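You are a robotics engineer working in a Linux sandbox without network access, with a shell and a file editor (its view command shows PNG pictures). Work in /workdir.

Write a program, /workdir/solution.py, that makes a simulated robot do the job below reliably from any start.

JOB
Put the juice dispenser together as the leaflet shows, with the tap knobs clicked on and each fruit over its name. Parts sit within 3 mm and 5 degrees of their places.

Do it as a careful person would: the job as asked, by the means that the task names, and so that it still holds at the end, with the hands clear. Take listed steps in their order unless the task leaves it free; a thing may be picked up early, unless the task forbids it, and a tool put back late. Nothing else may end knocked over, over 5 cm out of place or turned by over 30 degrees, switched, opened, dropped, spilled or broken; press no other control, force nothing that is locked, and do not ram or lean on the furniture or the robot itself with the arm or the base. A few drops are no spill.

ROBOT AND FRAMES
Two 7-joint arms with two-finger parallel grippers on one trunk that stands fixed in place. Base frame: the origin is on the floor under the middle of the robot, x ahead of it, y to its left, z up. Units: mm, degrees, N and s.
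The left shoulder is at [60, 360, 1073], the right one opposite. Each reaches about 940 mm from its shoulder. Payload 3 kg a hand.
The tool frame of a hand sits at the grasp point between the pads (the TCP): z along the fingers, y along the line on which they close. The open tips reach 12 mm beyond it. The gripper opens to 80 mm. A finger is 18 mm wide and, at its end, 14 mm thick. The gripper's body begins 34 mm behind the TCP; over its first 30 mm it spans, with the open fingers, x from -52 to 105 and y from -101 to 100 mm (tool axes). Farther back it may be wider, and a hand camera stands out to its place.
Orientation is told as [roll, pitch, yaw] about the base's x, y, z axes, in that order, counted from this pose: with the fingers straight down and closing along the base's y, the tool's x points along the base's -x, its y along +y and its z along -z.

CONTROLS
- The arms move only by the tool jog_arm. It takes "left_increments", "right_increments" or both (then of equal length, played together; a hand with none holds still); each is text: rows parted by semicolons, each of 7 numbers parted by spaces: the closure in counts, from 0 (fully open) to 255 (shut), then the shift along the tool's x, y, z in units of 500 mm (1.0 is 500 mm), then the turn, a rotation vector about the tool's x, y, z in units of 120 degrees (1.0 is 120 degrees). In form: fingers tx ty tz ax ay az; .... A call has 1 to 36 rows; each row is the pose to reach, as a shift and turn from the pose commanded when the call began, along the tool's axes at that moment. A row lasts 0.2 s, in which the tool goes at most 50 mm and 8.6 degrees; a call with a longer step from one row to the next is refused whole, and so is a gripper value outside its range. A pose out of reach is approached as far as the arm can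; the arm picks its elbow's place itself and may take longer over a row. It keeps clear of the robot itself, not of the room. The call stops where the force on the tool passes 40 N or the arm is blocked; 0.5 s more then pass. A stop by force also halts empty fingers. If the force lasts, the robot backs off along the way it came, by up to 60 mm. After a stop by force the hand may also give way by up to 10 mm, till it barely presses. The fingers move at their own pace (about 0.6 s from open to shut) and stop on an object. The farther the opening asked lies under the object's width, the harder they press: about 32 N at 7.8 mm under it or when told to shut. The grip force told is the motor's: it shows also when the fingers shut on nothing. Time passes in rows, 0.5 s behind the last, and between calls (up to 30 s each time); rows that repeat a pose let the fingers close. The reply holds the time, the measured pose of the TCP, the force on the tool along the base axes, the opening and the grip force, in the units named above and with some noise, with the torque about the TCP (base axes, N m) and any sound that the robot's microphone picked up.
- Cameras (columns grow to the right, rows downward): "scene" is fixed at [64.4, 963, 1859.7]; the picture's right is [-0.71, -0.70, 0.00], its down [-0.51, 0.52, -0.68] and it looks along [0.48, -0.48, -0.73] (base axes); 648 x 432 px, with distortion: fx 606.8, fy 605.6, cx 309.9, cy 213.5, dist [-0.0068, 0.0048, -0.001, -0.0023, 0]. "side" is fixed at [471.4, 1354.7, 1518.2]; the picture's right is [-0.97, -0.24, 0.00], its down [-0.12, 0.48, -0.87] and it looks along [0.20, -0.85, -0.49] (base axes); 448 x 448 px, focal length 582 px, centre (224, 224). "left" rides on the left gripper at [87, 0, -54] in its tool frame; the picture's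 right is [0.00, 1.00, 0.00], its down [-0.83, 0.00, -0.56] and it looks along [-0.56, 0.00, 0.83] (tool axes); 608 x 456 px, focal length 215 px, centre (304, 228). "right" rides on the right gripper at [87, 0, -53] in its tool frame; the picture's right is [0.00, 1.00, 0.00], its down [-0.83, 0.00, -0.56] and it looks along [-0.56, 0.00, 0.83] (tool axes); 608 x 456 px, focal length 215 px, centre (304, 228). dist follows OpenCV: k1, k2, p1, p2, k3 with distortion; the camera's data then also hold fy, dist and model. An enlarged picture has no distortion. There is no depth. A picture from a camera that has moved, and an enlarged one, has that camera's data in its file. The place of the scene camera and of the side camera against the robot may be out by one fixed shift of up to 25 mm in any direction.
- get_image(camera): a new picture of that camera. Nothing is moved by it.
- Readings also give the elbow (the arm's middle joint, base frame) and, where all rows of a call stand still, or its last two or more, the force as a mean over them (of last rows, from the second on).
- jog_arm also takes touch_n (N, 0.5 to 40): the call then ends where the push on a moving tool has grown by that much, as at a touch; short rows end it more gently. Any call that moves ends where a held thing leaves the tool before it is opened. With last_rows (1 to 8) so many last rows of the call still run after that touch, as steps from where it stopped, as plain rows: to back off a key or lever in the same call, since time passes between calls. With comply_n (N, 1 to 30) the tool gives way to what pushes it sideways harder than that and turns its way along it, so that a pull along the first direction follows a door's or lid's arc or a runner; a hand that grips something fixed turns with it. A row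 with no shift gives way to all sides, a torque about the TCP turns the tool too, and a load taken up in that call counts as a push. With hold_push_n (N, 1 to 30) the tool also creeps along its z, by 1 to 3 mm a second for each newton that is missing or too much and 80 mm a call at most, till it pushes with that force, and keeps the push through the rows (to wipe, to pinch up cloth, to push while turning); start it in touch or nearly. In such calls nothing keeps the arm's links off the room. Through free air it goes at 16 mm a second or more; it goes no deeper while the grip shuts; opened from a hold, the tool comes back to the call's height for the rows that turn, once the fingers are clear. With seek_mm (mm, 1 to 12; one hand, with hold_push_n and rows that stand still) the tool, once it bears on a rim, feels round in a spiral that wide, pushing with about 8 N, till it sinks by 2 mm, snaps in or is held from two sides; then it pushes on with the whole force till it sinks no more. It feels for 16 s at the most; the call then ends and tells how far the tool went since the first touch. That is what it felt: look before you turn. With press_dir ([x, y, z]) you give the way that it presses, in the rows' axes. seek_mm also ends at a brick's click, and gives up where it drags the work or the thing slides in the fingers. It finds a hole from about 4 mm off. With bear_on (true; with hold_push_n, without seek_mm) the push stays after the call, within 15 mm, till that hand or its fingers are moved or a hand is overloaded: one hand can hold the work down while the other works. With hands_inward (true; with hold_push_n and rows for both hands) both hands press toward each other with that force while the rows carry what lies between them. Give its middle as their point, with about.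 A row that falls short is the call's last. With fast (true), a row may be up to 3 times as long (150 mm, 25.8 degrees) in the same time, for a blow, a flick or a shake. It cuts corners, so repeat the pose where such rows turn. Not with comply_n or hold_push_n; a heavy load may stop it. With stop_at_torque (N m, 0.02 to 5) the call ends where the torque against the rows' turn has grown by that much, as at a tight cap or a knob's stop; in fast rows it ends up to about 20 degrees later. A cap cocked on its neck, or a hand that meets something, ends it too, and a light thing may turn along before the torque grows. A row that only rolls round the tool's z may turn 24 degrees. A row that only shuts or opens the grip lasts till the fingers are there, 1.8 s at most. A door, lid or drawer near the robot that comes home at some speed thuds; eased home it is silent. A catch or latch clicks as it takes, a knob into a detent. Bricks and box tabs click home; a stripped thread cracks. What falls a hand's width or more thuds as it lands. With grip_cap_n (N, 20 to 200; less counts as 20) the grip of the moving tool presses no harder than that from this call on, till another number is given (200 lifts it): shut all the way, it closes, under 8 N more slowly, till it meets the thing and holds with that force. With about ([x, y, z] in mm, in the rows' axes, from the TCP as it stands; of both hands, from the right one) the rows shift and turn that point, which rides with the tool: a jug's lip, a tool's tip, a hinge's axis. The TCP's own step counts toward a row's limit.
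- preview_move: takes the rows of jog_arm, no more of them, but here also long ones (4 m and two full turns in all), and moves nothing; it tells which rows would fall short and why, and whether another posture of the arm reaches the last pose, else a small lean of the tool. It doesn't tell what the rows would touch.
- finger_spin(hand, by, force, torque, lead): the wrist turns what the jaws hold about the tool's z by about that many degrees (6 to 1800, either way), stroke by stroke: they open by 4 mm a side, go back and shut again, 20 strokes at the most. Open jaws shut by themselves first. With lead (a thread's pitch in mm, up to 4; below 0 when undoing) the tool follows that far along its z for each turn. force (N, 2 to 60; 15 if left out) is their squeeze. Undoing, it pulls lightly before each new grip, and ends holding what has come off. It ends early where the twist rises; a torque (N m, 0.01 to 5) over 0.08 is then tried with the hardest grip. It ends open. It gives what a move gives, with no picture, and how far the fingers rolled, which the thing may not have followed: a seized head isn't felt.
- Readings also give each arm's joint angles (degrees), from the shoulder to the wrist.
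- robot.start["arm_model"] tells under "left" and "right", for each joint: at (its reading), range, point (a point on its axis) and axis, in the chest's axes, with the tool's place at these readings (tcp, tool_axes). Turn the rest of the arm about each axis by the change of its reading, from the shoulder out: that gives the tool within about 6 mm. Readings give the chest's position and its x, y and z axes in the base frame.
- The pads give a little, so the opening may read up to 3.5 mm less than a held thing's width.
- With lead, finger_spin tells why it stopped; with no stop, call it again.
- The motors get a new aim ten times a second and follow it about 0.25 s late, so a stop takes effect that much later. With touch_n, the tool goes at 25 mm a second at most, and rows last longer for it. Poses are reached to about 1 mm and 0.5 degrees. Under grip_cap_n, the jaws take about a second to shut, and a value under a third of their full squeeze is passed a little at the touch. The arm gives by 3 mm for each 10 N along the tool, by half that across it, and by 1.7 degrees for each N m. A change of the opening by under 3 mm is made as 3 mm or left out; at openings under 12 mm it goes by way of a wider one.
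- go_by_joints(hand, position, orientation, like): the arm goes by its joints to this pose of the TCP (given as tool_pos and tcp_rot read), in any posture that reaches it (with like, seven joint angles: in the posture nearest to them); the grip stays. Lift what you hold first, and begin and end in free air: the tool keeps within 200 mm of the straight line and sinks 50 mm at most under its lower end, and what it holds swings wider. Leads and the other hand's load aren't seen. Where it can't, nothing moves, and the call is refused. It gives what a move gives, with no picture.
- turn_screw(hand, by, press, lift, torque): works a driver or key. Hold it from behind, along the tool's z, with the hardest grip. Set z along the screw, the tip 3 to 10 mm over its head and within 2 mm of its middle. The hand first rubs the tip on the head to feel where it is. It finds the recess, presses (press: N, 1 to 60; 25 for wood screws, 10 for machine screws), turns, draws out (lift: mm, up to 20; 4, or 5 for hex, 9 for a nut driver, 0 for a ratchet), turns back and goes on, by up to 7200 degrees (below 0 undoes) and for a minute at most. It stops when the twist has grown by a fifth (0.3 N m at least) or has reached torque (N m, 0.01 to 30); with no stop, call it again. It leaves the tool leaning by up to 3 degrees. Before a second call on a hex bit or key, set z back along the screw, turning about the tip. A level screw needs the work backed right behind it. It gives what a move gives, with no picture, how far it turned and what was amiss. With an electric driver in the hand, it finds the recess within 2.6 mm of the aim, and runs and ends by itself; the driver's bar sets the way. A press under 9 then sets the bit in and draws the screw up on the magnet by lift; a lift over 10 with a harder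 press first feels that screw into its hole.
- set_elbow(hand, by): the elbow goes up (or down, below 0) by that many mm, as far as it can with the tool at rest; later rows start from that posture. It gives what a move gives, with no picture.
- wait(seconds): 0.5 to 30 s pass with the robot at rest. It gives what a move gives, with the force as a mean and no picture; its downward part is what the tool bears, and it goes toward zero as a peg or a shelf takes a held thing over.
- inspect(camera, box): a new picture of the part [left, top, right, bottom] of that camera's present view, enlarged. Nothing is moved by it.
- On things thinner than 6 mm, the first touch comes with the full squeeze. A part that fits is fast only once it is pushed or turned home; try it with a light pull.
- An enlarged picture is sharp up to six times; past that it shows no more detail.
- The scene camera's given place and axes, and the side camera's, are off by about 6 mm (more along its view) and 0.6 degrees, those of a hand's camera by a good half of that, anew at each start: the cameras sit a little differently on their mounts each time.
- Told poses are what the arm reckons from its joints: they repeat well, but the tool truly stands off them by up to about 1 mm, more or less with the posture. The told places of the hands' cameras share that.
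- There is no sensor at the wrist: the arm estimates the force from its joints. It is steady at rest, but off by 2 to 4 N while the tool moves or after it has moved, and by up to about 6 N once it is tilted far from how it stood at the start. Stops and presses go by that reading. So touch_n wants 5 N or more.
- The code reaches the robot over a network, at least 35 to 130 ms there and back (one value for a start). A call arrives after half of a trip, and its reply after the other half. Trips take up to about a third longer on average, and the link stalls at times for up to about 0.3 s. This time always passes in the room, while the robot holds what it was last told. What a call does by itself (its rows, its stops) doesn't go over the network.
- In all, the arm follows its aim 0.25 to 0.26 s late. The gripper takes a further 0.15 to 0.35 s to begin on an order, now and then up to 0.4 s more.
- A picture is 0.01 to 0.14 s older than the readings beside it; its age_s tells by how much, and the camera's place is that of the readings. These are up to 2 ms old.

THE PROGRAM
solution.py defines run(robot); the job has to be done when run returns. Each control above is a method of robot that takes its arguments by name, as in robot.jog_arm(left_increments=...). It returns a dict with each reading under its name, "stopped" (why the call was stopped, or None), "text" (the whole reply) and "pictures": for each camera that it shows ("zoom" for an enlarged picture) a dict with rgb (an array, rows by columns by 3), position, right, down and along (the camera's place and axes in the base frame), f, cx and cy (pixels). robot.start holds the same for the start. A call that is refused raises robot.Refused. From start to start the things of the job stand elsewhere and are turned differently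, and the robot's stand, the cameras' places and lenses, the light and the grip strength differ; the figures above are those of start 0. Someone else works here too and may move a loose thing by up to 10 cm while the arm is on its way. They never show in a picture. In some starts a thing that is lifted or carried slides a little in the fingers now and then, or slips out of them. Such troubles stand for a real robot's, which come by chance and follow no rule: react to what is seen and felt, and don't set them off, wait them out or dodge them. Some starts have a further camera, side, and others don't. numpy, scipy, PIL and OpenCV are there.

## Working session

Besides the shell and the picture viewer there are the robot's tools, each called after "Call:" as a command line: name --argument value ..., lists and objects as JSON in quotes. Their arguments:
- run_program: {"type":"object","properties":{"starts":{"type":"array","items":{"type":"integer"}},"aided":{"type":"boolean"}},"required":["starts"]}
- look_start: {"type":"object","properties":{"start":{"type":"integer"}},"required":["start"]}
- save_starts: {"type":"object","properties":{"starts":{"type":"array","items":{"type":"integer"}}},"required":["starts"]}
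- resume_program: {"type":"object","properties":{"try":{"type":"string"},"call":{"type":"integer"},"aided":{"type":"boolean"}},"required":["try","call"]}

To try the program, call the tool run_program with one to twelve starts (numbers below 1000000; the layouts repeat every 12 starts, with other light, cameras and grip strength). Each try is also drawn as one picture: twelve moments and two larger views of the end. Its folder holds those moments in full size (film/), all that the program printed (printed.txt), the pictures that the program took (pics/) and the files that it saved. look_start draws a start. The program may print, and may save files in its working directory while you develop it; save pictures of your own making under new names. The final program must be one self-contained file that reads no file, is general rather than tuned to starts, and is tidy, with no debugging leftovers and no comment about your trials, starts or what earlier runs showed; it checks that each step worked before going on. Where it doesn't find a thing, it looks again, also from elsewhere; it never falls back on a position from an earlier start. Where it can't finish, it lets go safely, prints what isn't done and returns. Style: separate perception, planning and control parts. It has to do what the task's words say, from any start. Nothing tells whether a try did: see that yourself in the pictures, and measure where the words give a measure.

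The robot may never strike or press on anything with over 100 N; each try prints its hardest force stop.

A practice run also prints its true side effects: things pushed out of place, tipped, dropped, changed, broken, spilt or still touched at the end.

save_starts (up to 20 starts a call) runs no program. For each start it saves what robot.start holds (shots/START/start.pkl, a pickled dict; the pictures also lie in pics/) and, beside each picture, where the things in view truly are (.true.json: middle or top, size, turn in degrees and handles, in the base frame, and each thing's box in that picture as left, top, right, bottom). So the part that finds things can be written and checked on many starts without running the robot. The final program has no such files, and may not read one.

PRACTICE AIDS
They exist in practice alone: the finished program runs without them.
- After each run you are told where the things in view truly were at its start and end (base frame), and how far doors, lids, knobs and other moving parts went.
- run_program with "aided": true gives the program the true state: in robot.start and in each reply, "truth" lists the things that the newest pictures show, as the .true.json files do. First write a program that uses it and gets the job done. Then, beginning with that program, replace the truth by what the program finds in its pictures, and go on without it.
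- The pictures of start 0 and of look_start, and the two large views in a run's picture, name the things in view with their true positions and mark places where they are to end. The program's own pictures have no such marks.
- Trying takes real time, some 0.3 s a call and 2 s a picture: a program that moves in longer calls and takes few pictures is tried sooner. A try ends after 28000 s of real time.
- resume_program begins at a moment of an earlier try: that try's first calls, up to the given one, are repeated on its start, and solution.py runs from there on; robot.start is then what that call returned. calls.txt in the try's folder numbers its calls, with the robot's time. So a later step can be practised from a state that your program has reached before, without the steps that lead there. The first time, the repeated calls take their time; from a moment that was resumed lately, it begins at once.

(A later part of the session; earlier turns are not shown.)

```bash
cd /workdir && cat dev/src/40_finding.py dev/src/50_planning.py
```

```text
# ======================================================================================
# Perception: calibration and finding things
# ======================================================================================


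def blobs(mask, count):
    """Centres and areas of the largest patches of a mask."""
    closed = cv2.morphologyEx(mask.astype(np.uint8), cv2.MORPH_CLOSE, np.ones((3, 3), np.uint8))
    contours, _ = cv2.findContours(closed, cv2.RETR_EXTERNAL, cv2.CHAIN_APPROX_SIMPLE)
    moments = sorted((cv2.moments(cv2.convexHull(c)) for c in contours), key=lambda m: -m["m00"])
    return [np.array([m["m10"], m["m01"]]) / m["m00"] for m in moments[:count] if m["m00"] > 30]


def fit_base(view, guess):
    pose = scan(view, BASE.shape, guess, [20, 20, 0, 0, 0, 0])
    for reach in (8, 2):
        pose = fit([view], BASE.shape, pose, [20, 20, 20, 1, 1, 3], reach)
    return pose, Outline(view, BASE.shape, pose).support()


def find_base(view):
    """The base's pose and the side (+1: left) of its mango label, or None; found by its two labels."""
    for mango, lime in itertools.product(blobs(view.mask("orange"), 2), blobs(view.mask("green"), 2)):
        ends = view.on_level([mango, lime], view.eye[2] - 1) - view.eye
        ends *= 2 * STATION / np.linalg.norm(ends[0] - ends[1])
        inward = np.cross(ends[0] - ends[1], UP)
        side = int(np.sign(inward @ ends[0]))
        axes = turn("z", azimuth(side * inward))
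        origin = view.eye + ends.mean(0) - axes @ [LABEL_MIDDLE[0], 0, LABEL_MIDDLE[1]]
        pose, support = fit_base(view, make_pose(origin, axes))
        if support > 0.55:
            return make_pose(pose[:3, 3], turn("z", azimuth(pose[:3, 0]))), side
    return None


def calibrate(camera, base_views, pad_views, guess):
    """Set a camera's mount and grey from views of the base and of its own pads; give the base's pose."""
    fits = [(view, *fit_base(view, guess)) for view in base_views]
    sightings = [(view.tool, inverse(view.pose) @ pose) for view, pose, support in fits if support > 0.55]
    if len(sightings) < 3:
        return None
    frame = guess @ make_pose(BASE.shape.middle)
    noise = np.r_[[0.4] * 3, [np.radians(0.1)] * 3]

    def solve(freedom):
        start = camera.mount

        def unpack(x):
            return nudged(start, x[:6], np.eye(4)), nudged(guess, np.r_[x[6:9], 0, 0, x[9]], frame)

        def errors(x):
            mount, base = unpack(x)
            misses = [difference(tool @ mount @ seen, base, frame) / noise for tool, seen in sightings]
            return np.r_[np.ravel(misses), x[:3] / freedom]

        camera.mount, base = unpack(least_squares(errors, np.zeros(10), x_scale="jac").x)
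        return base

    solve(freedom=10.0)
    tool = pad_views[0].tool
    for reach in (3, 1):
        pads = fit(pad_views, PADS, tool, [3, 3, 3, 0, 0, 0], reach, frame=tool)
        camera.mount = shifted(camera.mount, -to_local(tool, pads[:3, 3]))
    if min(Outline(view, PADS, view.tool).support() for view in pad_views) < 0.6:
        return None
    base = solve(freedom=0.01)
    sole = to_world(base, lattice(np.linspace(-150, -100, 6), np.linspace(-25, 25, 6), [6]))
    camera.grey = np.median(sample(base_views[0].rgb, [base_views[0].project(sole)])[0], axis=0)
    return base


def resting_poses(kind):
    """The ways in which a thing may be found on the table, as poses over the origin."""
    return [make_pose([0, 0, kind.stand])]


@lru_cache(maxsize=None)
def probes(kind):
    """A few points in the body of a thing, at which its colour is looked for."""
    points = []
    for solid in kind.shape.solids:
        inner = lattice(*np.linspace(solid.low, solid.high, 24)[1:-1].T)
        depth = -solid.distance(inner)
        inner = inner[(depth > min(1.5, 0.6 * depth.max())) & (inner[:, 2] > kind.stand)]
        count = max(60 // len(kind.shape.solids), 6)
        points.append(np.random.default_rng(0).choice(inner, count))
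    return np.vstack(points)


def likeness(view, kind, pose, blockers):
    """How well (0 to 1) a thing at this pose agrees with the picture, and how much of it is in sight."""
    points = to_world(pose, probes(kind))
    points = points[view.covers(view.project(points)) & ~view.hidden(points, blockers)]
    if len(points) < 5:
        return 0.0, 0.0
    colour = sample(view.mask(kind.colour), [view.project(points)]).mean()
    outline = Outline(view, kind.shape, pose, blockers)
    return outline.support() * min(1.0, colour / 0.55), outline.shown


def settle(view, kind, guess, blockers, reach):
    """The pose near a guess at which a resting thing shows in the picture."""
    turnable = kind.period > 0 or not is_upright(guess)
    if kind is BOWL:
        turnable = Outline(view, TAP, guess, blockers).shown > 0.6
    frame = make_pose(to_world(guess, [0, 0, kind.shape.middle[2]]))
    shape = GRID_FRAME if kind is GRID else kind.shape
    pose = scan(view, shape, guess, [reach, reach, 0, 0, 0, 14 * turnable], blockers, frame)
    return fit([view], kind.shape, pose, [5, 5, 0, 0, 0, 10 * turnable], 2, blockers)


def centred(grip, hold):
    """A part's pose in the tool frame once the closing jaws have pushed it to their middle."""
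    aside = to_world(grip, [0, 0, hold.tip + PAD_HALF_WIDTH])[1]
    return shifted(grip, [0, np.sign(aside) * hold.aside - aside, 0])


def find_in_hand(view, load, width):
    """The held part's pose in the tool frame, or None; it can slide and turn between the pads."""
    shape, frame = load.kind.shape, view.tool @ make_pose([0, 0, PAD_MIDDLE])
    if load.kind.soft:
        shape = Squashed(shape, load.grip[1, :3], width / load.hold.width)
    best, best_support = None, 0.15
    for across, along, pivot in ((0, 0.5, 0), (0, 10, 20), (8, 10, 20)):
        pose = scan(view, shape, view.tool @ load.grip, [across, 0, along, 0, pivot, 0], frame=frame)
        pose = fit([view], shape, pose, [0.1 + across / 4, 0.1, 2, 0.2, 0.3 + pivot / 5, 0.2], 1.5, frame=frame)
        support = Outline(view, shape, pose).support()
        log("    hand", round(support, 2), brief(inverse(view.tool) @ pose, load.grip))  # DEV
        if support > best_support + 0.1:
            best, best_support = inverse(view.tool) @ pose, support
    return best


def free_mask(view, kind, things):
    """Pixels of a thing's colour that are not accounted for by the hand or by known things."""
    mask = view.mask(kind.colour)
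    rivals = [(t.kind.shape, t.pose) for t in things if kind.colour not in VIVID or t.kind is kind]
    for shape, pose in rivals + [(jaws_shape(view.opening), view.tool)]:
        for solid in shape.solids:
            corners = to_world(pose, solid.skin(15))
            if getattr(solid, "opaque", True) or kind.colour == "white":
                hull = cv2.convexHull(np.clip(view.project(corners), -2e4, 2e4).astype(np.int32))
                cv2.fillConvexPoly(mask, hull, 0)
    return mask


def colour_seeds(view, kind, rest, mask, count):
    """Poses at which a thing resting that way would cover a patch of its colour."""
    middle = to_world(rest, kind.shape.middle)
    scale = view.focal / max(view.eye[2] - middle[2], 100.0)
    around = cv2.blur(mask, (int(1.6 * kind.shape.span * scale) | 1,) * 2)
    step = max(1, int(scale * max(2.0, kind.shape.span / 30)))
    pixels = np.argwhere(around[::step, ::step] > 0.03)[:, ::-1] * step
    places = view.on_level(pixels, middle[2])
    near = np.linalg.norm(places - view.eye, axis=1) < 600
    pixels, places = pixels[near][:32000], places[near][:32000]
    if not len(pixels):
        return []
    period = kind.period if abs(rest[2, 2]) > 0.99 else 360
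    turns = [make_pose(axes=turn("z", yaw)) @ shifted(rest, -middle) for yaw in np.arange(0, max(period, 1), 12)]
    cover = np.array([sample(mask, view.project(places[:, None] + to_world(pose, probes(kind)))).mean(1)
                      for pose in turns])
    merit = np.where(cover.max(0) > 0.4, cover.max(0) - 0.7 * around[pixels[:, 1], pixels[:, 0]], 0)
    seeds = []
    while len(seeds) < count and merit.max() > 0.25:
        best = merit.argmax()
        seeds.append(shifted(turns[cover[:, best].argmax()], places[best]))
        merit[np.linalg.norm(places - places[best], axis=1) < 0.5 * kind.shape.span] = 0
    return seeds


def circle_centres(view, radius, level, count):
    """The likeliest centres of level circles of this radius and height, by the votes of all edges."""
    pixels = np.argwhere(np.linalg.norm(view.grain, axis=2) > 0.3)[:, ::-1]
    angles = np.radians(azimuth(view.grain[pixels[:, 1], pixels[:, 0]].T)) / 2
    points = view.on_level(pixels, level)
    along = unit(view.on_level(pixels + np.c_[-np.sin(angles), np.cos(angles)], level) - points)
    spokes, bins = radius * np.cross(along, UP), np.arange(-450, 451, 3)
    votes = np.histogram2d(*(np.vstack([points + spokes, points - spokes]) - view.eye).T[:2], bins)[0]
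    votes = cv2.GaussianBlur(votes, (0, 0), 1.5) - cv2.GaussianBlur(votes, (0, 0), 5)
    peaks = sorted(np.argwhere(votes == cv2.dilate(votes, np.ones((9, 9)))), key=lambda peak: -votes[tuple(peak)])
    return [view.eye[:2] + bins[peak] + 1.5 for peak in peaks[:count]]


def bowl_seeds(view, table):
    """Poses at which a rim shows, each turned to where a tap shows beside it."""
    seeds = []
    for centre in circle_centres(view, 59.3, table + 123.3, 4):
        turns = [make_pose([*centre, table], turn("z", yaw)) for yaw in range(0, 360, 30)]
        turns = [scan(view, TAP, pose, [4, 0, 0, 0, 0, 16], frame=pose) for pose in turns]
        outlines = [Outline(view, TAP, fit([view], TAP, pose, [2, 2, 0, 0, 0, 0], 2)) for pose in turns]
        seeds += [pose for pose, outline in zip(turns, outlines) if outline.support() * outline.shown > 0.6]
    return seeds


class Scene:
    """What stands where. The base sets the table's level and the places of the parts."""

    FOUND = {BEARING: 0.8, PADDLE: 0.56}
    STILL_THERE = 0.42

    def __init__(self, base_pose):
        self.base = base_pose
        self.table = base_pose[2, 3]
        self.things = [Thing(BASE, base_pose, fixed=True)]

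    def seat(self, kind, station):
        return self.base @ make_pose(np.add(kind.seat, [0, station * STATION, 0]))

    def of(self, kind):
        return [thing for thing in self.things if thing.kind is kind]

    def missing(self):
        return [kind for kind in SEARCH_ORDER if len(self.of(kind)) < kind.count]

    def blockers(self, near, but=None):
        return [(thing.kind.shape, thing.pose) for thing in self.things if thing is not but
                and np.linalg.norm(thing.middle[:2] - near[:2]) < 60 + thing.kind.shape.span]

    def track(self, view, thing, reach):
        """Bring a thing's pose up to date; False if the picture shows that it has gone."""
        blockers = self.blockers(thing.middle, thing)
        pose = settle(view, thing.kind, thing.pose, blockers, reach)
        log("    likeness", thing.kind.name, np.round(likeness(view, thing.kind, pose, blockers), 2), brief(pose, thing.pose))  # DEV
        if likeness(view, thing.kind, pose, blockers)[0] < self.STILL_THERE:
            return False
        thing.pose = pose
        return True

    def forget(self, thing):
        self.things.remove(thing)

    def refresh(self, view, search=True):
        """Check the loose things in a picture and look for missing ones; True if any has moved."""
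        moved = False
        for thing in [thing for thing in self.things if not thing.fixed]:
            before, blockers = thing.pose, self.blockers(thing.middle, thing)
            if view.scale(thing.middle) < 1 or Outline(view, thing.kind.shape, before, blockers).shown < 0.7:
                continue
            if not self.track(view, thing, 5):
                log("  gone", thing.kind.name, thing.middle)  # DEV
                self.forget(thing)
                moved = True
            elif np.linalg.norm(thing.pose[:3, 3] - before[:3, 3]) < 4:
                thing.pose = before
        if search or moved:
            for kind in self.missing():
                self.search(view, kind)
        return moved

    def drift(self, view, kind, seat, held):
        """How the surroundings of a seat show shifted in a view, through the arm's own small errors."""
        blockers = self.blockers(seat[:3, 3], self.things[0]) + [held]
        base = fit([view], BASE.shape, self.base, [1.5, 1.5, 0.05, 0, 0, 0.3], 2.5, blockers, seat)
        drift = base @ inverse(self.base)
        log("  base drift", brief(drift @ seat, seat), round(Outline(view, BASE.shape, base, blockers).support(), 2))  # DEV
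        carriers = [thing for thing in self.of(CARRIERS.get(kind)) if thing.fixed]
        if not carriers:
            return drift
        carrier = min(carriers, key=lambda thing: np.linalg.norm(thing.middle - seat[:3, 3]))
        blockers = self.blockers(seat[:3, 3], carrier) + [held]
        pose = fit([view], carrier.kind.shape, drift @ carrier.pose, [1, 1, 0, 0, 0, 0], 2, blockers, seat)
        return pose @ inverse(carrier.pose)

    def seeds(self, view, kind):
        """Rough poses at which a thing of this kind may be."""
        if kind is BOWL:
            return bowl_seeds(view, self.table)
        mask = free_mask(view, kind, self.things)
        seeds = [block.pose @ make_pose([x, 0, kind.stand]) for block in self.of(BLOCK) for x in (-22, 22)
                 if kind.stand]
        for rest in resting_poses(kind):
            seeds += colour_seeds(view, kind, shifted(rest, self.table * UP), mask, 4)
        return seeds

    def search(self, view, kind):
        """Add the best match for a thing of this kind in the picture, if there is a good one."""
        best, best_merit = None, self.FOUND.get(kind, 0.62)
        for seed in self.seeds(view, kind):
            blockers = self.blockers(seed[:3, 3])
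            if Outline(view, kind.shape, seed, blockers).shown < 0.35:
                continue
            thing = Thing(kind, settle(view, kind, seed, blockers, 4 + kind.shape.span / 12))
            merit, shown = likeness(view, kind, thing.pose, blockers)
            merit *= min(1.0, shown / (0.4 if kind.stand else 0.65))
            if merit > best_merit and not self.overlaps(thing):
                best, best_merit = thing, merit
        if best:
            best.merit = best_merit  # DEV
            self.things.append(best)
        return best

    def overlaps(self, thing):
        """Whether a thing would stand in the room that another one takes up."""
        for other in self.things:
            middle = to_local(other.pose, thing.middle)
            in_block = BLOCK in (other.kind, thing.kind) and (other.kind.stand or thing.kind.stand)
            if not in_block and other.kind.shape.distance(middle[None])[0] < 15 \
                    and np.all((middle > other.kind.shape.low) & (middle < other.kind.shape.high)):
                return True
        return False
# ======================================================================================
# Planning. A stance is the tool's x, y, z, heading, lean and roll: the camera lies toward the
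# heading, and the fingers lean that way. The heading is not wrapped, as the wrist has stops.
# ======================================================================================

FLIP = np.diag([1.0, -1.0, -1.0])
LEANS = (-20, -10, 0, 12, 22, 30, 38, 44, 50)
HEADING_STEP = 15
PLAY_COSTS = ((7.0, 0.0), (4.0, 1.0))
SURVEY_SPOTS = [[(55, 340), (-110, 340)], [(-110, 500), (55, 480), (-130, 220), (80, 220), (-130, 60)]]
UPPER_ARM, FOREARM, FOREARM_KINK = 326.6, 392.8, 12.1
EASY_STRETCH, FULL_STRETCH = 660.0, 708.0
REST_JOINTS = [-25, 15, 0, 98, 0, 66]


def shoulder(side):
    return np.array([60.0, 360.0 * side, 1073.0])


def tool_pose(stance):
    return make_pose(stance[:3], turn("ZYX", [stance[3], -stance[4], stance[5]]) @ FLIP)


def stance_of(pose, side):
    heading, pitch, roll = Rotation.from_matrix(pose[:3, :3] @ FLIP).as_euler("ZYX", degrees=True)
    midway = azimuth(pose[:3, 3] - shoulder(side)) + 135 * side
    return np.r_[pose[:3, 3], midway + wrap(heading - midway), -pitch, roll]


def raised(stance, height):
    return stance + [0, 0, height, 0, 0, 0]


def wrist_of(pose, side):
    """Where the wrist joint is, and the way from the last link's axis to it."""
    along = pose[:3, 2]
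    link = pose[:3, 3] - 207 * along
    way = unit(np.cross(along, np.cross(shoulder(side) - link, along)))
    return link + 88 * way, way


def stretch(stance, side):
    return np.linalg.norm(wrist_of(tool_pose(stance), side)[0] - shoulder(side))


def strain(stance, side):
    """How awkward a stance is for an arm; infinite if it is out of reach."""
    pose = tool_pose(stance)
    wrist, way = wrist_of(pose, side)
    outward = wrist - shoulder(side)
    length = np.linalg.norm(outward)
    if length > FULL_STRETCH or abs(stance[4]) > 65 or abs(stance[5]) > 25:
        return np.inf
    heading = side * (stance[3] - azimuth(stance[:3] - shoulder(side)))
    twist = abs(heading - 135 + wrap(side * azimuth(way @ pose[:3, :3]) - heading + 180))
    droop = np.degrees(np.arccos((length ** 2 + FOREARM ** 2 - UPPER_ARM ** 2) / (2 * length * FOREARM)))
    bend = angle_between(pose[:3, 2], outward) - droop - FOREARM_KINK
    swing = 90 - angle_between(np.cross(pose[:3, 2], outward), UP)
    if twist > 153 or bend < -24:
        return np.inf
    excesses = [(length - EASY_STRETCH) / 25, (twist - 138) / 12, (5 - bend) / 15, abs(swing) / (16 + max(bend, 0) / 2)]
    return (np.maximum(excesses, 0) ** 2).sum()


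def drawn_in(stance, side, limit):
    """The stance moved toward the shoulder until the arm is stretched no farther than the limit."""
    stance = np.array(stance, float)
    while stretch(stance, side) > limit:
        stance[:2] += 5 * unit(shoulder(side)[:2] - stance[:2])
    return stance


def lookout(eye, heading, lean, side):
    """The stance that puts the hand's camera at the eye point, or as near to it as is easy."""
    stance = np.r_[0, 0, 0, heading, lean, 0]
    return drawn_in(np.r_[eye - to_world(tool_pose(stance), NOMINAL_MOUNT[:3, 3]), stance[3:]], side, 690)


def rest_stance(stance, side):
    return np.array([650, 635 * side, 1080, side * np.clip(side * stance[3], 45, 200), 0, 0])


@lru_cache(maxsize=None)
def hand_points(opening):
    return np.vstack([solid.skin(4 if solid.high[2] > -30 else 7 if solid.high[2] > -65 else 14)
                      for solid in hand_shape(opening).solids])


class Relief:
    """The heights of all that stands on the table: what a hand must clear on its way up and down."""

    CELL, CELLS = 1.5, 1100
    ROOM_COSTS = ((18, 0.0), (10, 0.4), (6, 1.2), (3, 3.0), (1, 7.0))
    TRAVEL_ROOM, WRIST_RADIUS = 24, 66

    def __init__(self, scene, without=None):
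        self.corner = scene.base[:2, 3] - self.CELL * self.CELLS / 2
        self.heights = np.full((self.CELLS, self.CELLS), scene.table, np.float32)
        for thing in scene.things:
            if thing is not without:
                points = to_world(thing.pose, thing.kind.shape.skin(1.4))
                np.maximum.at(self.heights, self.cells(points), points[:, 2])
        self.widened = {}

    def cells(self, points):
        return tuple(np.clip((points[:, :2] - self.corner) / self.CELL + 0.5, 0, self.CELLS - 1).astype(int).T)

    def depth(self, points, room):
        """How far the points must rise to clear everything within room mm beside them."""
        if room not in self.widened:
            disc = cv2.getStructuringElement(cv2.MORPH_ELLIPSE, (2 * round(room / self.CELL) + 1,) * 2)
            self.widened[room] = cv2.dilate(self.heights, disc)
        return (self.widened[room][self.cells(points)] - points[:, 2]).max()

    def wrist_depth(self, pose, side):
        return self.depth(wrist_of(pose, side)[0][None], self.WRIST_RADIUS) + self.WRIST_RADIUS

    def crowding(self, pose, opening):
        """The cost of a tight passage straight down to this tool pose; infinite if there is none."""
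        local = hand_points(opening)
        points, body = to_world(pose, local), local[:, 2:] < -20
        for room, cost in self.ROOM_COSTS:
            if self.depth(points - UP * body * min(room - 1, 5), room) < 0.3:
                return cost
        return np.inf

    def route(self, start, end, side, load=None):
        """Stances that take a hand, with its load, up, across and down again."""
        points = np.vstack([hand_points(FULL_OPENING), hand_points(20)])
        if load:
            points = np.vstack([points, to_world(load.grip, load.kind.shape.skin(6))])
        count = int(max(np.linalg.norm(end[:2] - start[:2]) / 30, np.linalg.norm(end[3:] - start[3:]) / 7.5)) + 2
        limit = max(685, stretch(start, side), stretch(end, side))
        stances = np.array([drawn_in(stance, side, limit) for stance in np.linspace(start, end, count)])
        poses = [tool_pose(stance) for stance in stances]
        rise = [max(self.depth(to_world(pose, points), self.TRAVEL_ROOM) + 18, 0) for pose in poses]
        levels = np.pad(stances[:, 2] + rise, 1, mode="edge")
        levels = np.max([levels[:-2], levels[1:-1], levels[2:]], axis=0)
        stances[:, 2] = np.minimum(np.maximum.accumulate(levels), np.maximum.accumulate(levels[::-1])[::-1])
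        return [*stances, end]


def grasps(kind, pose, hold):
    """Tool poses at which the jaws, closing level, can take a thing that rests at this pose."""
    if not is_upright(pose):
        headings = azimuth(pose[:3, 2]) + np.array([0, 180])
    else:
        headings = azimuth(pose[:3, 0]) + np.arange(0, 360, kind.period % 360 or HEADING_STEP)
    offsets = set(itertools.product((hold.along, -hold.along), (hold.aside, -hold.aside), [0]))
    for heading, lean, offset in itertools.product(headings, LEANS, offsets):
        axes = tool_pose([0, 0, 0, heading, lean, 0])[:3, :3]
        above_tips = PAD_HALF_WIDTH * (abs(axes[2, 0]) + abs(axes[2, 2]))
        pads = to_world(pose, [0, 0, hold.tip + above_tips]) + turn("z", heading) @ offset
        yield make_pose(pads - PAD_MIDDLE * axes[:, 2], axes)


def placings(kind, grip, seat):
    """Tool poses that bring a part, held at the pose grip in the tool frame, to its seat."""
    start = 0 if kind.period else -azimuth((seat @ inverse(grip))[:3, 1])
    for yaw in start + np.arange(0, 360, kind.period or HEADING_STEP):
        yield seat @ make_pose(axes=turn("z", yaw)) @ inverse(grip)


def corner_first(tool, kind, seat):
    """Tool poses that lead a box into a loose, sharp-edged socket: by a corner, then a side, then all of it.

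    The tool pose given is the one at the seat. Sideways strokes push the socket into line on the way.
    """
    corner = seat @ make_pose(kind.shape.low + kind.entry * UP)
    steps = [(2.5, 2.5, 4, 7, -4.5), (2.5, 2.5, -3, 7, -4.5), (-1.5, 2.5, -3, 7, -4.5), (-1.5, 2.5, -3, 7, 0),
             (2.5, 2.5, -3, 7, 0), (1.5, -2, -3, 7, 0), (1.5, -1.7, -4, 0, 0), (0, 0, -5, 0, 0)]
    return [nudged(shifted(tool, kind.entry * UP), np.r_[step[:3], np.radians(step[3:]), 0], corner) for step in steps]


@dataclass(order=True)
class Access:
    """A stance at a part, how far the jaws may open there, and how awkward it is."""

    cost: float
    stance: np.ndarray = field(compare=False)
    opening: float = field(compare=False)


@dataclass
class Move:
    cost: float
    side: int
    hold: Hold
    pick: Access
    place: Access


class Planner:
    """Chooses how to take one thing and how to put it down."""

    def __init__(self, scene, kind, without=None):
        self.kind, self.relief = kind, Relief(scene, without)
        self.rated = {}

    def access(self, pose, side, hold):
        """Rate a tool pose together with the way down to it."""
        key = side, hold.width, *np.round(pose[:3, 3]), *np.round(pose[:3, :2] * 50).ravel()
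        if key not in self.rated:
            stance = stance_of(pose, side)
            cost = max(strain(stance, side), strain(raised(stance, 110), side))
            cost += max(self.relief.wrist_depth(pose, side), 0) / 3
            options = [Access(cost + extra + self.relief.crowding(pose, hold.opening(play)), stance, hold.opening(play))
                       for play, extra in PLAY_COSTS if cost < np.inf]
            self.rated[key] = min(options, default=Access(np.inf, stance, 0))
        return self.rated[key]

    def best_of(self, poses, hold, side, heading):
        """The least awkward of these tool poses for a hand that comes with this heading."""
        options = [self.access(pose, side, hold) for pose in poses]
        return min(replace(option, cost=option.cost + ((option.stance[3] - heading) / 110) ** 2) for option in options)

    def moves(self, pose, seat):
        """The ways to take the thing from this pose to the seat, best first."""
        moves = []
        palm = hand_points(0)[hand_points(0)[:, 2] <= -34]
        for hold, side in itertools.product(self.kind.holds, (1, -1)):
            for tool in grasps(self.kind, pose, hold):
                pick, grip = self.access(tool, side, hold), inverse(tool) @ pose
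                if pick.cost < np.inf and self.kind.shape.distance(to_local(grip, palm)).min() > 3:
                    place = self.best_of(placings(self.kind, grip, seat), hold, side, pick.stance[3])
                    crossing = max(-side * pick.stance[1], -side * place.stance[1], 0) / 80
                    cost = hold.cost + pick.cost + place.cost + crossing + ((pick.stance[4] - 22) / 40) ** 2
                    moves.append(Move(cost, side, hold, pick, place))
        return sorted((move for move in moves if move.cost < np.inf), key=lambda move: move.cost)
```

```bash
cd /workdir && cat dev/src/60_control.py dev/src/90_dev.py
```

```text
# ======================================================================================
# Control
# ======================================================================================


class Trouble(Exception):
    """A step did not work; the job takes stock and tries it again."""


class Dropped(Trouble):
    """The part is no longer between the fingers."""


class Arm:
    """One arm with its gripper and camera. The correction takes its told poses into the scene's frame."""

    ZERO_AXES = np.diag([-1.0, 1.0, -1.0])
    STIFFNESS = 1.7
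    ROWS_PER_CALL = 22

    def __init__(self, robot, name, side):
        self.robot, self.name, self.side = robot, name, side
        self.camera, self.correction = Camera(), np.eye(4)
        self.opening, self.load = FULL_OPENING, None
        self.read(robot.start)
        self.aim = self.pose

    def read(self, reply):
        axes = turn("xyz", reply[f"{self.name}_tcp_rot"]) @ self.ZERO_AXES
        self.told = make_pose(reply[f"{self.name}_tool_pos"], axes)
        self.force = np.array(reply[f"{self.name}_ft_force"], float)
        self.width, self.joints = reply[f"{self.name}_width"], reply[f"{self.name}_joint angles"]

    @property
    def pose(self):
        return self.correction @ self.told

    @property
    def stance(self):
        return stance_of(self.pose, self.side)

    @property
    def load_pose(self):
        return self.pose @ self.load.grip

    @property
    def contorted(self):
        return abs(self.joints[2]) > 60 or abs(self.joints[4]) > 110

    def rows(self, poses, origin):
        steps = [difference(pose, origin, origin) for pose in poses]
        for before, step in zip(steps, steps[1:]):
            if np.linalg.norm(step[3:] - before[3:]) > np.pi:
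                step[3:] -= 2 * np.pi * unit(step[3:])
        closure = 255 * (1 - self.opening / FULL_OPENING)
        rows = [np.r_[closure, step[:3] / 500, np.degrees(step[3:]) / 120] for step in steps]
        return {f"{self.name}_increments": ";".join(" ".join(f"{x:.6f}" for x in row) for row in rows)}

    def jog(self, poses, **options):
        """Play one row for each pose; give the reply."""
        reply = self.robot.jog_arm(**self.rows(poses, self.aim), **options)
        self.read(reply)
        self.aim = self.pose if reply["stopped"] else poses[-1]
        if "left the tool" in (reply["stopped"] or ""):
            raise Dropped("it slipped out of the fingers")
        return reply

    def can_follow(self, *legs):
        """Whether the arm keeps within its reach along these lists of stances."""
        stances = [stance for leg in legs for stance in leg[::-(len(leg) // 16 + 1)][::-1]]
        return "fall short" not in self.robot.preview_move(**self.rows(map(tool_pose, stances), self.pose))["text"]

    def untwist(self):
        """At the resting place, undo a swing of the elbow or a flip of the wrist."""
        if max(abs(self.joints[2]), abs(self.joints[4])) > 35:
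            log("  untwist", np.round(self.joints))  # DEV
            angles = Rotation.from_matrix(self.told[:3, :3] @ self.ZERO_AXES).as_euler("xyz", degrees=True)
            plain = [*REST_JOINTS, float(self.side * self.stance[3] + REST_JOINTS[0] - 180)]
            self.read(self.robot.go_by_joints(hand=self.name, position=self.told[:3, 3].tolist(),
                                              orientation=angles.tolist(), like=plain))
            self.aim = self.pose
            log("  ->", np.round(self.joints))  # DEV

    def follow(self, stances, pace=40):
        """Move through free air by way of the stances, at up to pace mm a row."""
        path = [self.stance]
        path[0][3] = stances[0][3] + wrap(path[0][3] - stances[0][3])
        for stance in stances:
            change = np.abs(stance - path[-1])
            count = int(max(np.linalg.norm(change[:3]) / pace, (np.hypot(*change[3:5]) + change[5]) / 7.8)) + 1
            path.extend(np.linspace(path[-1], stance, count + 1)[1:])
        self.aim = self.pose
        for first in range(1, len(path), self.ROWS_PER_CALL):
            stopped = self.jog([tool_pose(stance) for stance in path[first:first + self.ROWS_PER_CALL]])["stopped"]
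            if stopped:
                raise Trouble(f"the {self.name} arm was stopped: {stopped}")
            if np.linalg.norm(difference(self.pose, self.aim, self.aim) / [8, 8, 8, 0.1, 0.1, 0.1]) > 1:
                self.aim = self.pose
                raise Trouble(f"the {self.name} arm does not reach there")

    def go(self, stance, pace=25):
        """Move straight to a stance and take out what the arm falls short of it."""
        for _ in range(3):
            miss = difference(self.pose, tool_pose(stance), self.pose)
            if np.linalg.norm(miss[:3]) < 0.45 and np.linalg.norm(miss[3:]) < np.radians(0.3):
                return
            self.follow([stance, stance], pace)
        if np.linalg.norm(self.stance[:3] - stance[:3]) > 2.5:
            raise Trouble(f"the {self.name} arm does not reach there")

    def shift(self, offset, pace, **options):
        """Move the aim by an offset, keeping whatever push the tool already has."""
        count = int(np.linalg.norm(offset) / pace) + 1
        shares = [*np.arange(1, count + 1) / count, 1, 1]
        return self.jog([shifted(self.aim, share * np.asarray(offset)) for share in shares], **options)

    def wriggle(self, offset, angle):
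        """Move the aim by an offset while twisting the load to and fro about the vertical."""
        axis = make_pose(self.load_pose[:3, 3])
        steps = [(0.3, 1), (0.6, 0), (0.9, -1), (1, 0), (1, 0)]
        return self.jog([shifted(nudged(self.aim, np.r_[0, 0, 0, np.radians(way * angle) * UP], axis), share * offset)
                         for share, way in steps])

    def feel_along(self, poses):
        """Move slowly through the poses, resting at each; False if the tool meets something."""
        rows = []
        for start, end in zip([self.aim, *poses], poses):
            rows += [nudged(start, share * difference(end, start, start), start) for share in (0.35, 0.7, 1, 1)]
        return not self.jog(rows, touch_n=9)["stopped"]

    def lower(self, level, pace=5):
        """Go down to a level, or until the tool touches something; give the height that is left."""
        self.shift((level - self.aim[2, 3]) * UP, pace, touch_n=7)
        return self.pose[2, 3] - level

    def press(self, level, beyond, force, at_rest):
        """Push the load down to a level and a little beyond, up to a force; True if something snapped.

        The tool yields sideways, and twists the load while it is short of the level, so that it does not wedge.
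        """
        for _ in range(30):
            push, gap = self.force - at_rest, self.pose[2, 3] - level
            log("    push", np.round(self.pose[:3, 3], 1), np.round(push), self.width)  # DEV
            if push[2] >= force - 1 or gap < -beyond:
                break
            aside = 0.15 * (push[:2] - np.clip(push[:2], -3, 3))
            down = np.clip(min((force - push[2]) / self.STIFFNESS, gap + beyond + 1), 1, 5)
            reply = self.wriggle(np.r_[aside, -down], self.load.kind.twist if gap > 2.5 else 0)
            if "snap" in reply["text"] or "click" in reply["text"]:
                return True
            if reply["stopped"]:
                break
        return False

    def relax(self):
        """Take the push off the tool where it stands."""
        self.shift(self.pose[:3, 3] - self.aim[:3, 3], 8)

    def set_jaws(self, opening):
        """Open or close the jaws; a soft part that gives way is wrongly told to have left them."""
        self.opening = opening
        with contextlib.suppress(Dropped):
            self.jog([self.aim] * 3)

    def look(self, points=None):
        """A view from the hand's camera: all of it, or enlarged around the points."""
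        if points is None:
            picture = self.robot.get_image(camera=self.name)["pictures"][self.name]
        else:
            box = zoom_box(to_local(self.pose @ self.camera.mount, points))
            picture = self.robot.inspect(camera=self.name, box=box)["pictures"]["zoom"]
        view = View(picture, self.camera, self.told[:3, 3], self.width)
        view.tool = self.correction @ view.tool
        note_view(view)  # DEV
        return view
import pickle, time
np.set_printoptions(precision=2, suppress=True, linewidth=190)
REC = None


def log(*a):
    if REC:
        print(f"{REC.t:6.0f}", *a, file=REC.file)


def brief(pose, ref):
    d = difference(pose, ref, make_pose(ref[:3, 3]))
    return "d" + str(np.round(d[:3], 1)) + " r" + str(np.round(np.degrees(d[3:]), 1))


def truth_error(kind, pose, fresh=None):
    """truth minus pose"""
    key = {"lime": "topper", "mango": "topper"}.get(kind.name, kind.name.split()[-1])
    pts = to_world(pose, kind.shape.skin(3.))
    mid = to_world(pose, kind.shape.middle)
    c = [t for t in (REC.truth or []) if t["name"].endswith(key)]
    if not c:
        return ""
    t = min(c, key=lambda t: np.linalg.norm(np.array(t["centre"]) - mid))
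    if np.linalg.norm(np.array(t["centre"])[:2] - mid[:2]) > 120 and key in ("topper", "piston"):
        return ""
    return f"| truth {np.round(np.r_[t['centre'][:2] - mid[:2], t['foot_top_z'][0] - pts[:, 2].min()], 1)} tilt {t['tilt']} yaw {t['yaw']}"


def note_view(view):
    if not REC:
        return
    j = REC.job
    d = dict(tool=view.tool, mount=view.camera.mount, grey=view.camera.grey, opening=view.opening, picture=REC.picture,
             things=[(t.kind.name, t.pose, t.fixed) for t in j.scene.things] if j.scene else [],
             held=next(((a.load.kind.name, a.load.grip) for a in j.arms.values() if a.load), None), truth=REC.truth)
    pickle.dump(d, REC.views)
    REC.views.flush()
    log("  #", REC.count)
    REC.count += 1


class Recorder:
    def __init__(self, robot):
        global REC
        REC = self
        self.robot, self.start, self.Refused = robot, robot.start, robot.Refused
        self.file = open("log.txt", "w", buffering=1)
        self.views = open("views.pkl", "wb")
        self.t, self.count, self.truth = 0, 0, None

    def __getattr__(self, name):
        def call(**kw):
            r = getattr(self.robot, name)(**kw)
            self.t = r.get("time", self.t)
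            self.truth = r.get("truth") or self.truth
            for k, p in (r.get("pictures") or {}).items():
                self.picture = dict(p, rgb=cv2.imencode(".png", p["rgb"])[1])
            if name == "jog_arm":
                extra = [l for l in r["text"].split("\n") if not l.startswith(("left_", "right_", "chest", "time", "stops so", "left joints", "right joints"))]
                if extra or r["stopped"]:
                    log("    !", str(r["stopped"])[:100], str(extra)[:200])
            if name == "preview_move" and "fall short" in r["text"]:
                log("    preview:", r["text"][:260].replace("\n", " "))
            return r
        return call
```

```bash
cd /workdir && cat dev/src/70_job.py
```

```text
# ======================================================================================
# The job
# ======================================================================================


class Job:
    ATTEMPTS = 6
    HIGH_HOVER, LOW_HOVER, SEAT_HOVER = 160.0, 17.0, 22.0
    SEATED = 2.2

    def __init__(self, robot):
        self.robot = robot
        self.arms = {1: Arm(robot, "left", 1), -1: Arm(robot, "right", -1)}
        self.scene = None
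        self.steps = []

    def run(self):
        mango_side = self.get_bearings()
        self.steps = [(kind, station) for kind in LEAFLET for station in (1, -1)]
        self.steps += [(MANGO, mango_side), (LIME, -mango_side)]
        self.survey()
        while self.steps:
            self.do_step(*self.steps[0])
            self.steps.pop(0)
        for arm in self.arms.values():
            self.park(arm)

    # Getting about

    def travel(self, arm, stance):
        """Bring a hand, with what it holds, over everything to a stance."""
        if self.scene is None:
            return arm.follow([arm.stance, stance])
        arm.follow(Relief(self.scene).route(arm.stance, stance, arm.side, arm.load), 32 if arm.load else 45)

    def park(self, arm):
        stance = rest_stance(arm.stance, arm.side)
        if np.linalg.norm(arm.stance[:3] - stance[:3]) > 20:
            self.travel(arm, stance)
            log("  parked", arm.side, np.round(arm.joints))  # DEV
            arm.untwist()

    def use(self, side):
        """The arm of that side in a plain posture, with the other one out of its way."""
        self.park(self.arms[-side])
        if self.arms[side].contorted:
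            self.park(self.arms[side])
        return self.arms[side]

    # Looking round

    def get_bearings(self):
        """Find the base and calibrate both hands on it; give the side of the mango label."""
        guess, mango_side = self.look_for_base()
        bases = {side: self.calibrate(self.use(side), guess) for side in self.arms}
        self.scene = Scene(nudged(bases[1], difference(bases[-1], bases[1], bases[1]) / 2, bases[1]))
        for side, arm in self.arms.items():
            arm.correction = self.scene.base @ inverse(bases[side])
            log("base", side, bases[side][:3, 3], round(azimuth(bases[side][:3, 0]), 2), arm.camera.grey)  # DEV
        return mango_side

    def look_for_base(self):
        for side, y in ((1, 170), (-1, -120), (1, 420), (-1, -380)):
            arm = self.use(side)
            self.travel(arm, lookout([450, y, 1080], 180 * side, -10, side))
            found = find_base(arm.look())
            if found:
                return found
        raise Trouble("the dispenser's base is nowhere to be seen")

    def calibrate(self, arm, guess):
        side = arm.side
        outward = azimuth(to_world(guess, [0, 50 * side, 0]) - shoulder(side))
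        lookouts = [([-325, 70 * side, 310], 180 * side, -10), ([-165, 210 * side, 370], outward + 100 * side, 5),
                    ([-55, 50 * side, 390], outward, 25)]
        for _ in lookouts:
            base_views, pad_views = [], []
            for eye, heading, lean in lookouts:
                stance = lookout(to_world(guess, eye), heading, lean, side)
                arm.follow([arm.stance, stance, stance])
                base_views.append(arm.look(to_world(guess, BASE.shape.skin(40))))
                pad_views = pad_views or [arm.look(to_world(arm.pose, [[0, y, 0]])) for y in (46, -46)]
            base = calibrate(arm.camera, base_views, pad_views, guess)
            if base is not None:
                return base
            log("calibration failed")  # DEV
            lookouts = lookouts[1:] + lookouts[:1]
        raise Trouble(f"the {arm.name} camera does not show the base clearly")

    def survey(self, near=None):
        """Look down on the table, place by place, until every part is accounted for."""
        spots = [to_world(self.scene.base, [x, side * y, 0]) for ring in SURVEY_SPOTS for side in (-1, 1)
                 for x, y in ring]
        if near is not None:
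            spots = [np.r_[near[:2], self.scene.table]] + sorted(spots, key=lambda spot: np.linalg.norm(spot - near))
        for spot in spots:
            if not self.scene.missing():
                break
            arm = self.use(1 if spot[1] > 0 else -1)
            arm.opening = FULL_OPENING
            stance = lookout(spot + 350 * UP, azimuth(spot - shoulder(arm.side)), 34, arm.side)
            self.travel(arm, stance)
            self.scene.refresh(arm.look(spot + lattice([-150, 150], [-210, 210], [0])))
            log("survey", np.round(spot), "missing", [kind.name for kind in self.scene.missing()])  # DEV

    # One step of the leaflet

    def do_step(self, kind, station):
        seat = self.scene.seat(kind, station)
        halt = shifted(seat, kind.halt * UP)
        for _ in range(self.ATTEMPTS):
            log("=====", kind.name, station)  # DEV
            try:
                arm = self.fetch(*self.choose(kind, station, halt))
                left_at = self.insert(arm, halt)
                if kind.halt:
                    self.push_on(arm, kind, seat, left_at[2, 3] - seat[2, 3])
                return self.verify(arm, kind, seat)
            except (Trouble, self.robot.Refused) as trouble:
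                print(f"{kind.name}: {trouble}")
                log("TROUBLE", trouble)  # DEV
                self.recover(trouble)
        raise Trouble(f"the {kind.name} would not go into its place")

    def choose(self, kind, station, seat):
        """The loose part to take and the move for it."""
        loose = [thing for thing in self.scene.of(kind) if not thing.fixed]
        for thing in sorted(loose, key=lambda thing: -station * thing.pose[1, 3]):
            planner = Planner(self.scene, kind, without=thing)
            for move in planner.moves(thing.pose, seat)[:15]:
                arm, pick, place = self.use(move.side), move.pick.stance, move.place.stance
                load = Load(kind, move.hold, inverse(tool_pose(pick)) @ thing.pose, thing.pose)
                log("move", move.side, np.round(pick[:5]), np.round(place[3]), round(move.cost, 1), kind.holds.index(move.hold), move.pick.opening)  # DEV
                if arm.can_follow(planner.relief.route(arm.stance, self.high_over(pick), arm.side), [pick],
                                  planner.relief.route(pick, place, arm.side, load)):
                    return thing, move
        raise Trouble("no hand can take it to its place" if loose else "it is nowhere to be seen")

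    def high_over(self, stance):
        return raised(stance, max(self.scene.table + self.HIGH_HOVER - stance[2], 70))

    def fetch(self, thing, move):
        """Take up a loose part, looking again from high and from low above it; give the arm that holds it."""
        arm, kind, planned, pick = self.arms[move.side], thing.kind, thing.pose, move.pick.stance
        arm.opening = move.pick.opening
        self.travel(arm, self.high_over(pick))
        if self.scene.refresh(arm.look(thing.middle + lattice([-130, 130], [-130, 130], [0])), search=False):
            raise Trouble("things have been moved")
        clear = to_world(thing.pose, kind.shape.skin(6))[:, 2].max() + 20 - pick[2]
        arm.go(raised(pick, clear + self.LOW_HOVER))
        if not self.scene.track(arm.look(to_world(thing.pose, kind.shape.corners(12))), thing, 6):
            self.scene.forget(thing)
            raise Trouble("it is no longer where it was")
        pick = stance_of(thing.pose @ inverse(planned) @ tool_pose(pick), arm.side)
        log("  track", brief(thing.pose, planned), truth_error(kind, thing.pose))  # DEV
        arm.go(raised(pick, clear))
        if arm.lower(pick[2]) > 2.5:
            raise Trouble("the fingers met something on the way down")
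        self.grip(arm, thing, move.hold, lightly=kind.soft)
        self.scene.forget(thing)
        arm.follow([raised(arm.stance, 42 if kind.stand else 20)], 11)
        return arm

    @staticmethod
    def grip(arm, thing, hold, lightly=False):
        arm.set_jaws(hold.width - 16 if lightly else 0)
        log("  grip", arm.width, np.round(arm.joints))  # DEV
        if not lightly and not max(hold.width - 3.5, hold.width / 3) < arm.width < hold.width + 2.5:
            raise Trouble("the fingers did not close on it")
        arm.load = Load(thing.kind, hold, centred(inverse(arm.pose) @ thing.pose, hold), thing.pose)

    @staticmethod
    def check_grip(arm):
        """Measure how the part sits in the fingers."""
        load = arm.load
        grip = find_in_hand(arm.look(to_world(arm.load_pose, load.kind.shape.corners(8))), load, arm.width)
        if grip is None:
            raise Dropped("it does not show between the fingers")
        log("  in hand", brief(grip, load.grip), truth_error(load.kind, arm.pose @ grip))  # DEV
        load.grip = grip

    def placing(self, arm, pose):
        load = arm.load
        tools = placings(load.kind, load.grip, pose)
        place = Planner(self.scene, load.kind).best_of(tools, load.hold, arm.side, arm.stance[3])
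        if place.cost == np.inf:
            raise Trouble("it sits too badly in the fingers")
        return place

    def insert(self, arm, seat):
        """Bring the held part over its seat, line it up by sight, push it in and let go; give its pose."""
        kind = arm.load.kind
        self.travel(arm, raised(self.placing(arm, seat).stance, kind.entry - kind.halt + self.SEAT_HOVER))
        for nudge in ((0, 0), (0, 0), (1.3, 0), (-1.3, 0), (0, 1.3), (0, -1.3)):
            self.check_grip(arm)
            view = arm.look(seat[:3, 3] + lattice([-100, 100], [-100, 100], [0]))
            drift = shifted(self.scene.drift(view, kind, seat, (kind.shape, arm.load_pose)), [*nudge, 0])
            log("  drift", brief(drift @ seat, seat))  # DEV
            place = self.placing(arm, seat)
            goal = stance_of(drift @ tool_pose(place.stance), arm.side)
            arm.go(raised(goal, kind.entry - kind.halt + 4), 12)
            log("  above", np.round(arm.joints), truth_error(kind, shifted(seat, (kind.entry - kind.halt + 4) * UP)))  # DEV
            if self.push_in(arm, drift @ seat, goal):
                left_at = arm.load_pose
                self.let_go(arm, place.opening)
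                return left_at
            arm.follow([raised(arm.stance, 8), raised(goal, kind.entry - kind.halt + self.SEAT_HOVER)], 8)
        raise Trouble("it does not go in")

    def push_in(self, arm, seat, goal):
        kind, level, at_rest = arm.load.kind, goal[2], arm.force
        if kind is GRID and not arm.feel_along(corner_first(tool_pose(goal), kind, seat)):
            return False
        if not kind.soft:
            arm.lower(level, 3)
        return self.push_home(arm, level, at_rest, beyond=0 if kind.halt else 5)

    def push_home(self, arm, level, at_rest, beyond=5):
        """Press the held part onto its seat; True if it is felt, or for a knob heard, to be there."""
        kind = arm.load.kind
        for force in (kind.press, min(1.5 * kind.press, 36))[:1 + kind.tight]:
            snapped = arm.press(level, beyond, force, at_rest)
            home = snapped if kind is KNOB else -4 < arm.pose[2, 3] - level < self.SEATED
            log("  gap", round(arm.pose[2, 3] - level, 1), snapped)  # DEV
            if home:
                break
        arm.relax()
        return home

    def push_on(self, arm, kind, seat, gap):
        """Take a new grip on a part that stands a gap above its seat, and push it home."""
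        hold = kind.holds[0]
        access = Planner(self.scene, kind).best_of(grasps(kind, seat, hold), hold, arm.side, arm.stance[3])
        log("  regrip", np.round(access.stance), round(access.cost, 1), access.opening)  # DEV
        if access.cost == np.inf:
            raise Trouble("there is no room to push it home")
        arm.opening = access.opening
        self.travel(arm, raised(access.stance, gap + 30))
        arm.go(raised(access.stance, gap + 16))
        if arm.lower(access.stance[2] + gap) > 2.5:
            raise Trouble("the fingers met something on the way down")
        at_rest = arm.force
        self.grip(arm, Thing(kind, shifted(seat, gap * UP)), hold)
        if not self.push_home(arm, access.stance[2], at_rest):
            raise Trouble("it does not go home")
        self.let_go(arm, access.opening)

    @staticmethod
    def let_go(arm, opening):
        arm.set_jaws(opening)
        arm.load = None
        arm.follow([raised(arm.stance, 15), raised(arm.stance, 55)], 16)

    def verify(self, arm, kind, seat):
        """See that the part sits in its place."""
        view = arm.look(to_world(seat, kind.shape.corners(15)))
        blockers = self.scene.blockers(seat[:3, 3])
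        seen = fit([view], kind.shape, seat, [2, 2, 1, 2, 2, 2 if kind.period else 0], 2, blockers)
        log("  left", brief(seen, seat), np.round(likeness(view, kind, seen, blockers), 2), truth_error(kind, seat))  # DEV
        if Outline(view, kind.shape, seen, blockers).support() < 0.3:
            raise Trouble("it does not show in its place")
        self.scene.things.append(Thing(kind, seat, fixed=True))

    def recover(self, trouble):
        """Free the hand, rise, and find out where things are now."""
        arm = max(self.arms.values(), key=lambda a: np.linalg.norm(a.stance[:3] - rest_stance(a.stance, a.side)[:3]))
        if arm.load:
            log("HELD", arm.width, np.round(arm.stance), truth_error(arm.load.kind, arm.load_pose))  # DEV
        if arm.load and not isinstance(trouble, Dropped):
            stance = self.placing(arm, arm.load.origin).stance
            self.travel(arm, raised(stance, 45))
            arm.go(raised(stance, 40))
            arm.lower(stance[2] - 1)
        self.let_go(arm, min(max(arm.width + 12, arm.opening), FULL_OPENING))
        self.survey(near=arm.stance[:3])
        if self.scene.missing():  # DEV
            raise Trouble("DEV: missing")  # DEV


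def run(robot):
    robot = Recorder(robot)  # DEV
    job = Job(robot)
    robot.job = job  # DEV
    try:
        job.run()
    except (Trouble, robot.Refused) as trouble:
        print(f"Stopped: {trouble}.")
        print("Not done:", ", ".join(kind.name for kind, _ in job.steps) or "everything")
```

Call:
resume_program --try "019_start0" --call 424 --aided true

```text
start 0: the program ran to its end; ended at 713 s after 44 calls; force stops 0; side effects: none; picture: runs/020_start0/film.png
truly, at the start (base frame, mm): drip pan middle [611.0, 303.0, 751.0], turned -87.0 degrees; drip grid middle [597.0, 377.0, 754.0], turned -91.0 degrees; bowl seal middle [592.0, 452.0, 746.0], turned -98.0 degrees; paddle bearing middle [697.0, 594.0, 748.0], turned -63.0 degrees; dispenser bowl middle [826.0, 340.0, 802.0], turned -90.0 degrees; stirring paddle middle [705.0, 503.0, 790.0], turned -95.0 degrees; bowl lid middle [843.0, 516.0, 756.0], turned -74.0 degrees; tap piston middle [713.0, 405.0, 769.0], turned -90.0 degrees; mango topper middle [757.0, -205.0, 787.0], turned -90.0 degrees; drip pan middle [625.0, -101.0, 751.0], turned -108.0 degrees; drip grid middle [635.0, -201.0, 754.0], turned -76.0 degrees; bowl seal middle [645.0, -277.0, 746.0], turned -91.0 degrees; paddle bearing middle [640.0, -384.0, 748.0], turned -67.0 degrees; dispenser bowl middle [826.0, -140.0, 802.0], turned -90.0 degrees; stirring paddle middle [727.0, -309.0, 790.0], turned -94.0 degrees; bowl lid middle [852.0, -312.0, 756.0], turned -90.0 degrees
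truly, at the end (base frame, mm): drip pan middle [660.0, 171.0, 757.0], turned -90.0 degrees; drip grid middle [660.0, 172.0, 764.0], turned -90.0 degrees; bowl seal middle [775.0, 171.0, 876.0], turned -98.0 degrees; paddle bearing middle [776.0, 172.0, 928.0], turned -50.0 degrees; dispenser bowl middle [751.0, 172.0, 932.0], turned -91.0 degrees; stirring paddle middle [775.0, 172.0, 939.0], turned -90.0 degrees; bowl lid middle [843.0, 516.0, 756.0], turned -74.0 degrees; tap piston middle [683.0, 172.0, 928.0], turned -105.0 degrees; mango topper middle [757.0, -205.0, 787.0], turned -90.0 degrees; drip pan middle [661.0, 28.0, 757.0], turned -90.0 degrees; drip grid middle [661.0, 29.0, 764.0], turned -90.0 degrees; bowl seal middle [775.0, 28.0, 876.0], turned -77.0 degrees; dispenser bowl middle [751.0, 28.0, 932.0], turned -89.0 degrees; stirring paddle middle [776.0, 27.0, 939.0], turned -90.0 degrees; bowl lid middle [852.0, -312.0, 756.0], turned -90.0 degrees; tap piston middle [713.0, -205.0, 769.0], turned -90.0 degrees
```

```bash
cd /workdir && cat runs/020_start0/log.txt | cut -c1-200
```

```text
     0   # 0
     0   base drift d[0.6 0.2 0. ] r[-0.   0.  -0.1] 0.7
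   680     ! stopped in row 5 (left hand): the force on the tool changed by as much as was asked; the commanded p ["stopped in row 5 (left hand): the force on the tool changed by as much as was asked;
   680 [678.5 172.7] 30.8 [2. 1. 2.] [(bowl, 750, [870, 995], 0), (ston, 680, [911, 967], 1)]
   681 [678.4 172.7] 30.8 [1. 1. 8.] [(bowl, 750, [870, 995], 0), (ston, 680, [911, 967], 1)]
   683 [678.6 172.3] 28.9 [1. 2. 9.] [(bowl, 750, [870, 995], 0), (ston, 680, [909, 965], 1)]
   684 [678.9 172.1] 26.8 [ 2.  2. 11.] [(bowl, 750, [870, 995], 0), (ston, 680, [907, 963], 1)]
   686 [679.  171.9] 25.1 [-0.  0. 13.] [(bowl, 748, [869, 1000], 2), (ston, 680, [905, 961], 3)]
   688 [679.2 171.5] 23.5 [ 0.  1. 15.] [(bowl, 747, [868, 1002], 3), (ston, 680, [903, 960], 4)]
   689 [679.1 171.9] 18.6 [-1.  0. 12.] [(bowl, 748, [868, 1001], 3), (ston, 680, [899, 956], 4)]
   691 [678.8 171.8] 18.4 [-2.  1. 17.] [(bowl, 747, [868, 1001], 3), (ston, 679, [899, 955], 4)]
   693 dither
   693 [679.1 171.8] 18.3 [-3.  1. 15.] [(bowl, 748, [868, 1001], 3), (ston, 680, [899, 956], 4)]
   695 dither
   695 [678.9 171.7] 18.0 [-3.  2. 16.] [(bowl, 748, [868, 1001], 3), (ston, 679, [899, 955], 4)]
   696 dither
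   696 [679.  171.8] 17.7 [-2.  0. 16.] [(bowl, 748, [868, 1001], 3), (ston, 679, [899, 955], 4)]
   698 dither
   698 [679. 172.] 17.6 [-2.  1. 17.] [(bowl, 747, [868, 1002], 3), (ston, 679, [899, 955], 4)]
   700 dither
   700 [679. 172.] 17.4 [-0.  1. 14.] [(bowl, 747, [868, 1002], 3), (ston, 679, [899, 955], 4)]
   702 dither
   702 [678.9 171.9] 17.1 [-2.  0. 16.] [(bowl, 747, [868, 1003], 3), (ston, 679, [899, 955], 3)]
   704 dither
   704 [678.6 171.9] 16.8 [-1. -0. 15.] [(bowl, 747, [868, 1003], 4), (ston, 679, [899, 955], 3)]
   706 dither
   706 [679.3 171.9] 16.7 [-1. -0. 16.] [(bowl, 748, [868, 1002], 3), (ston, 680, [899, 955], 4)]
   707 dither
   707 [678.9 172.1] 16.3 [-0. -1. 15.] [(bowl, 747, [868, 1003], 4), (ston, 679, [899, 955], 3)]
   709 dither
   709 [678.7 172.1] 16.0 [ 0. -1. 18.] [(bowl, 747, [868, 1004], 4), (ston, 679, [899, 955], 3)]
   713 [679.1 172.4] 71.0 [1. 2. 0.] [(bowl, 751, [870, 995], 0), (ston, 683, [899, 957], 7)]
```

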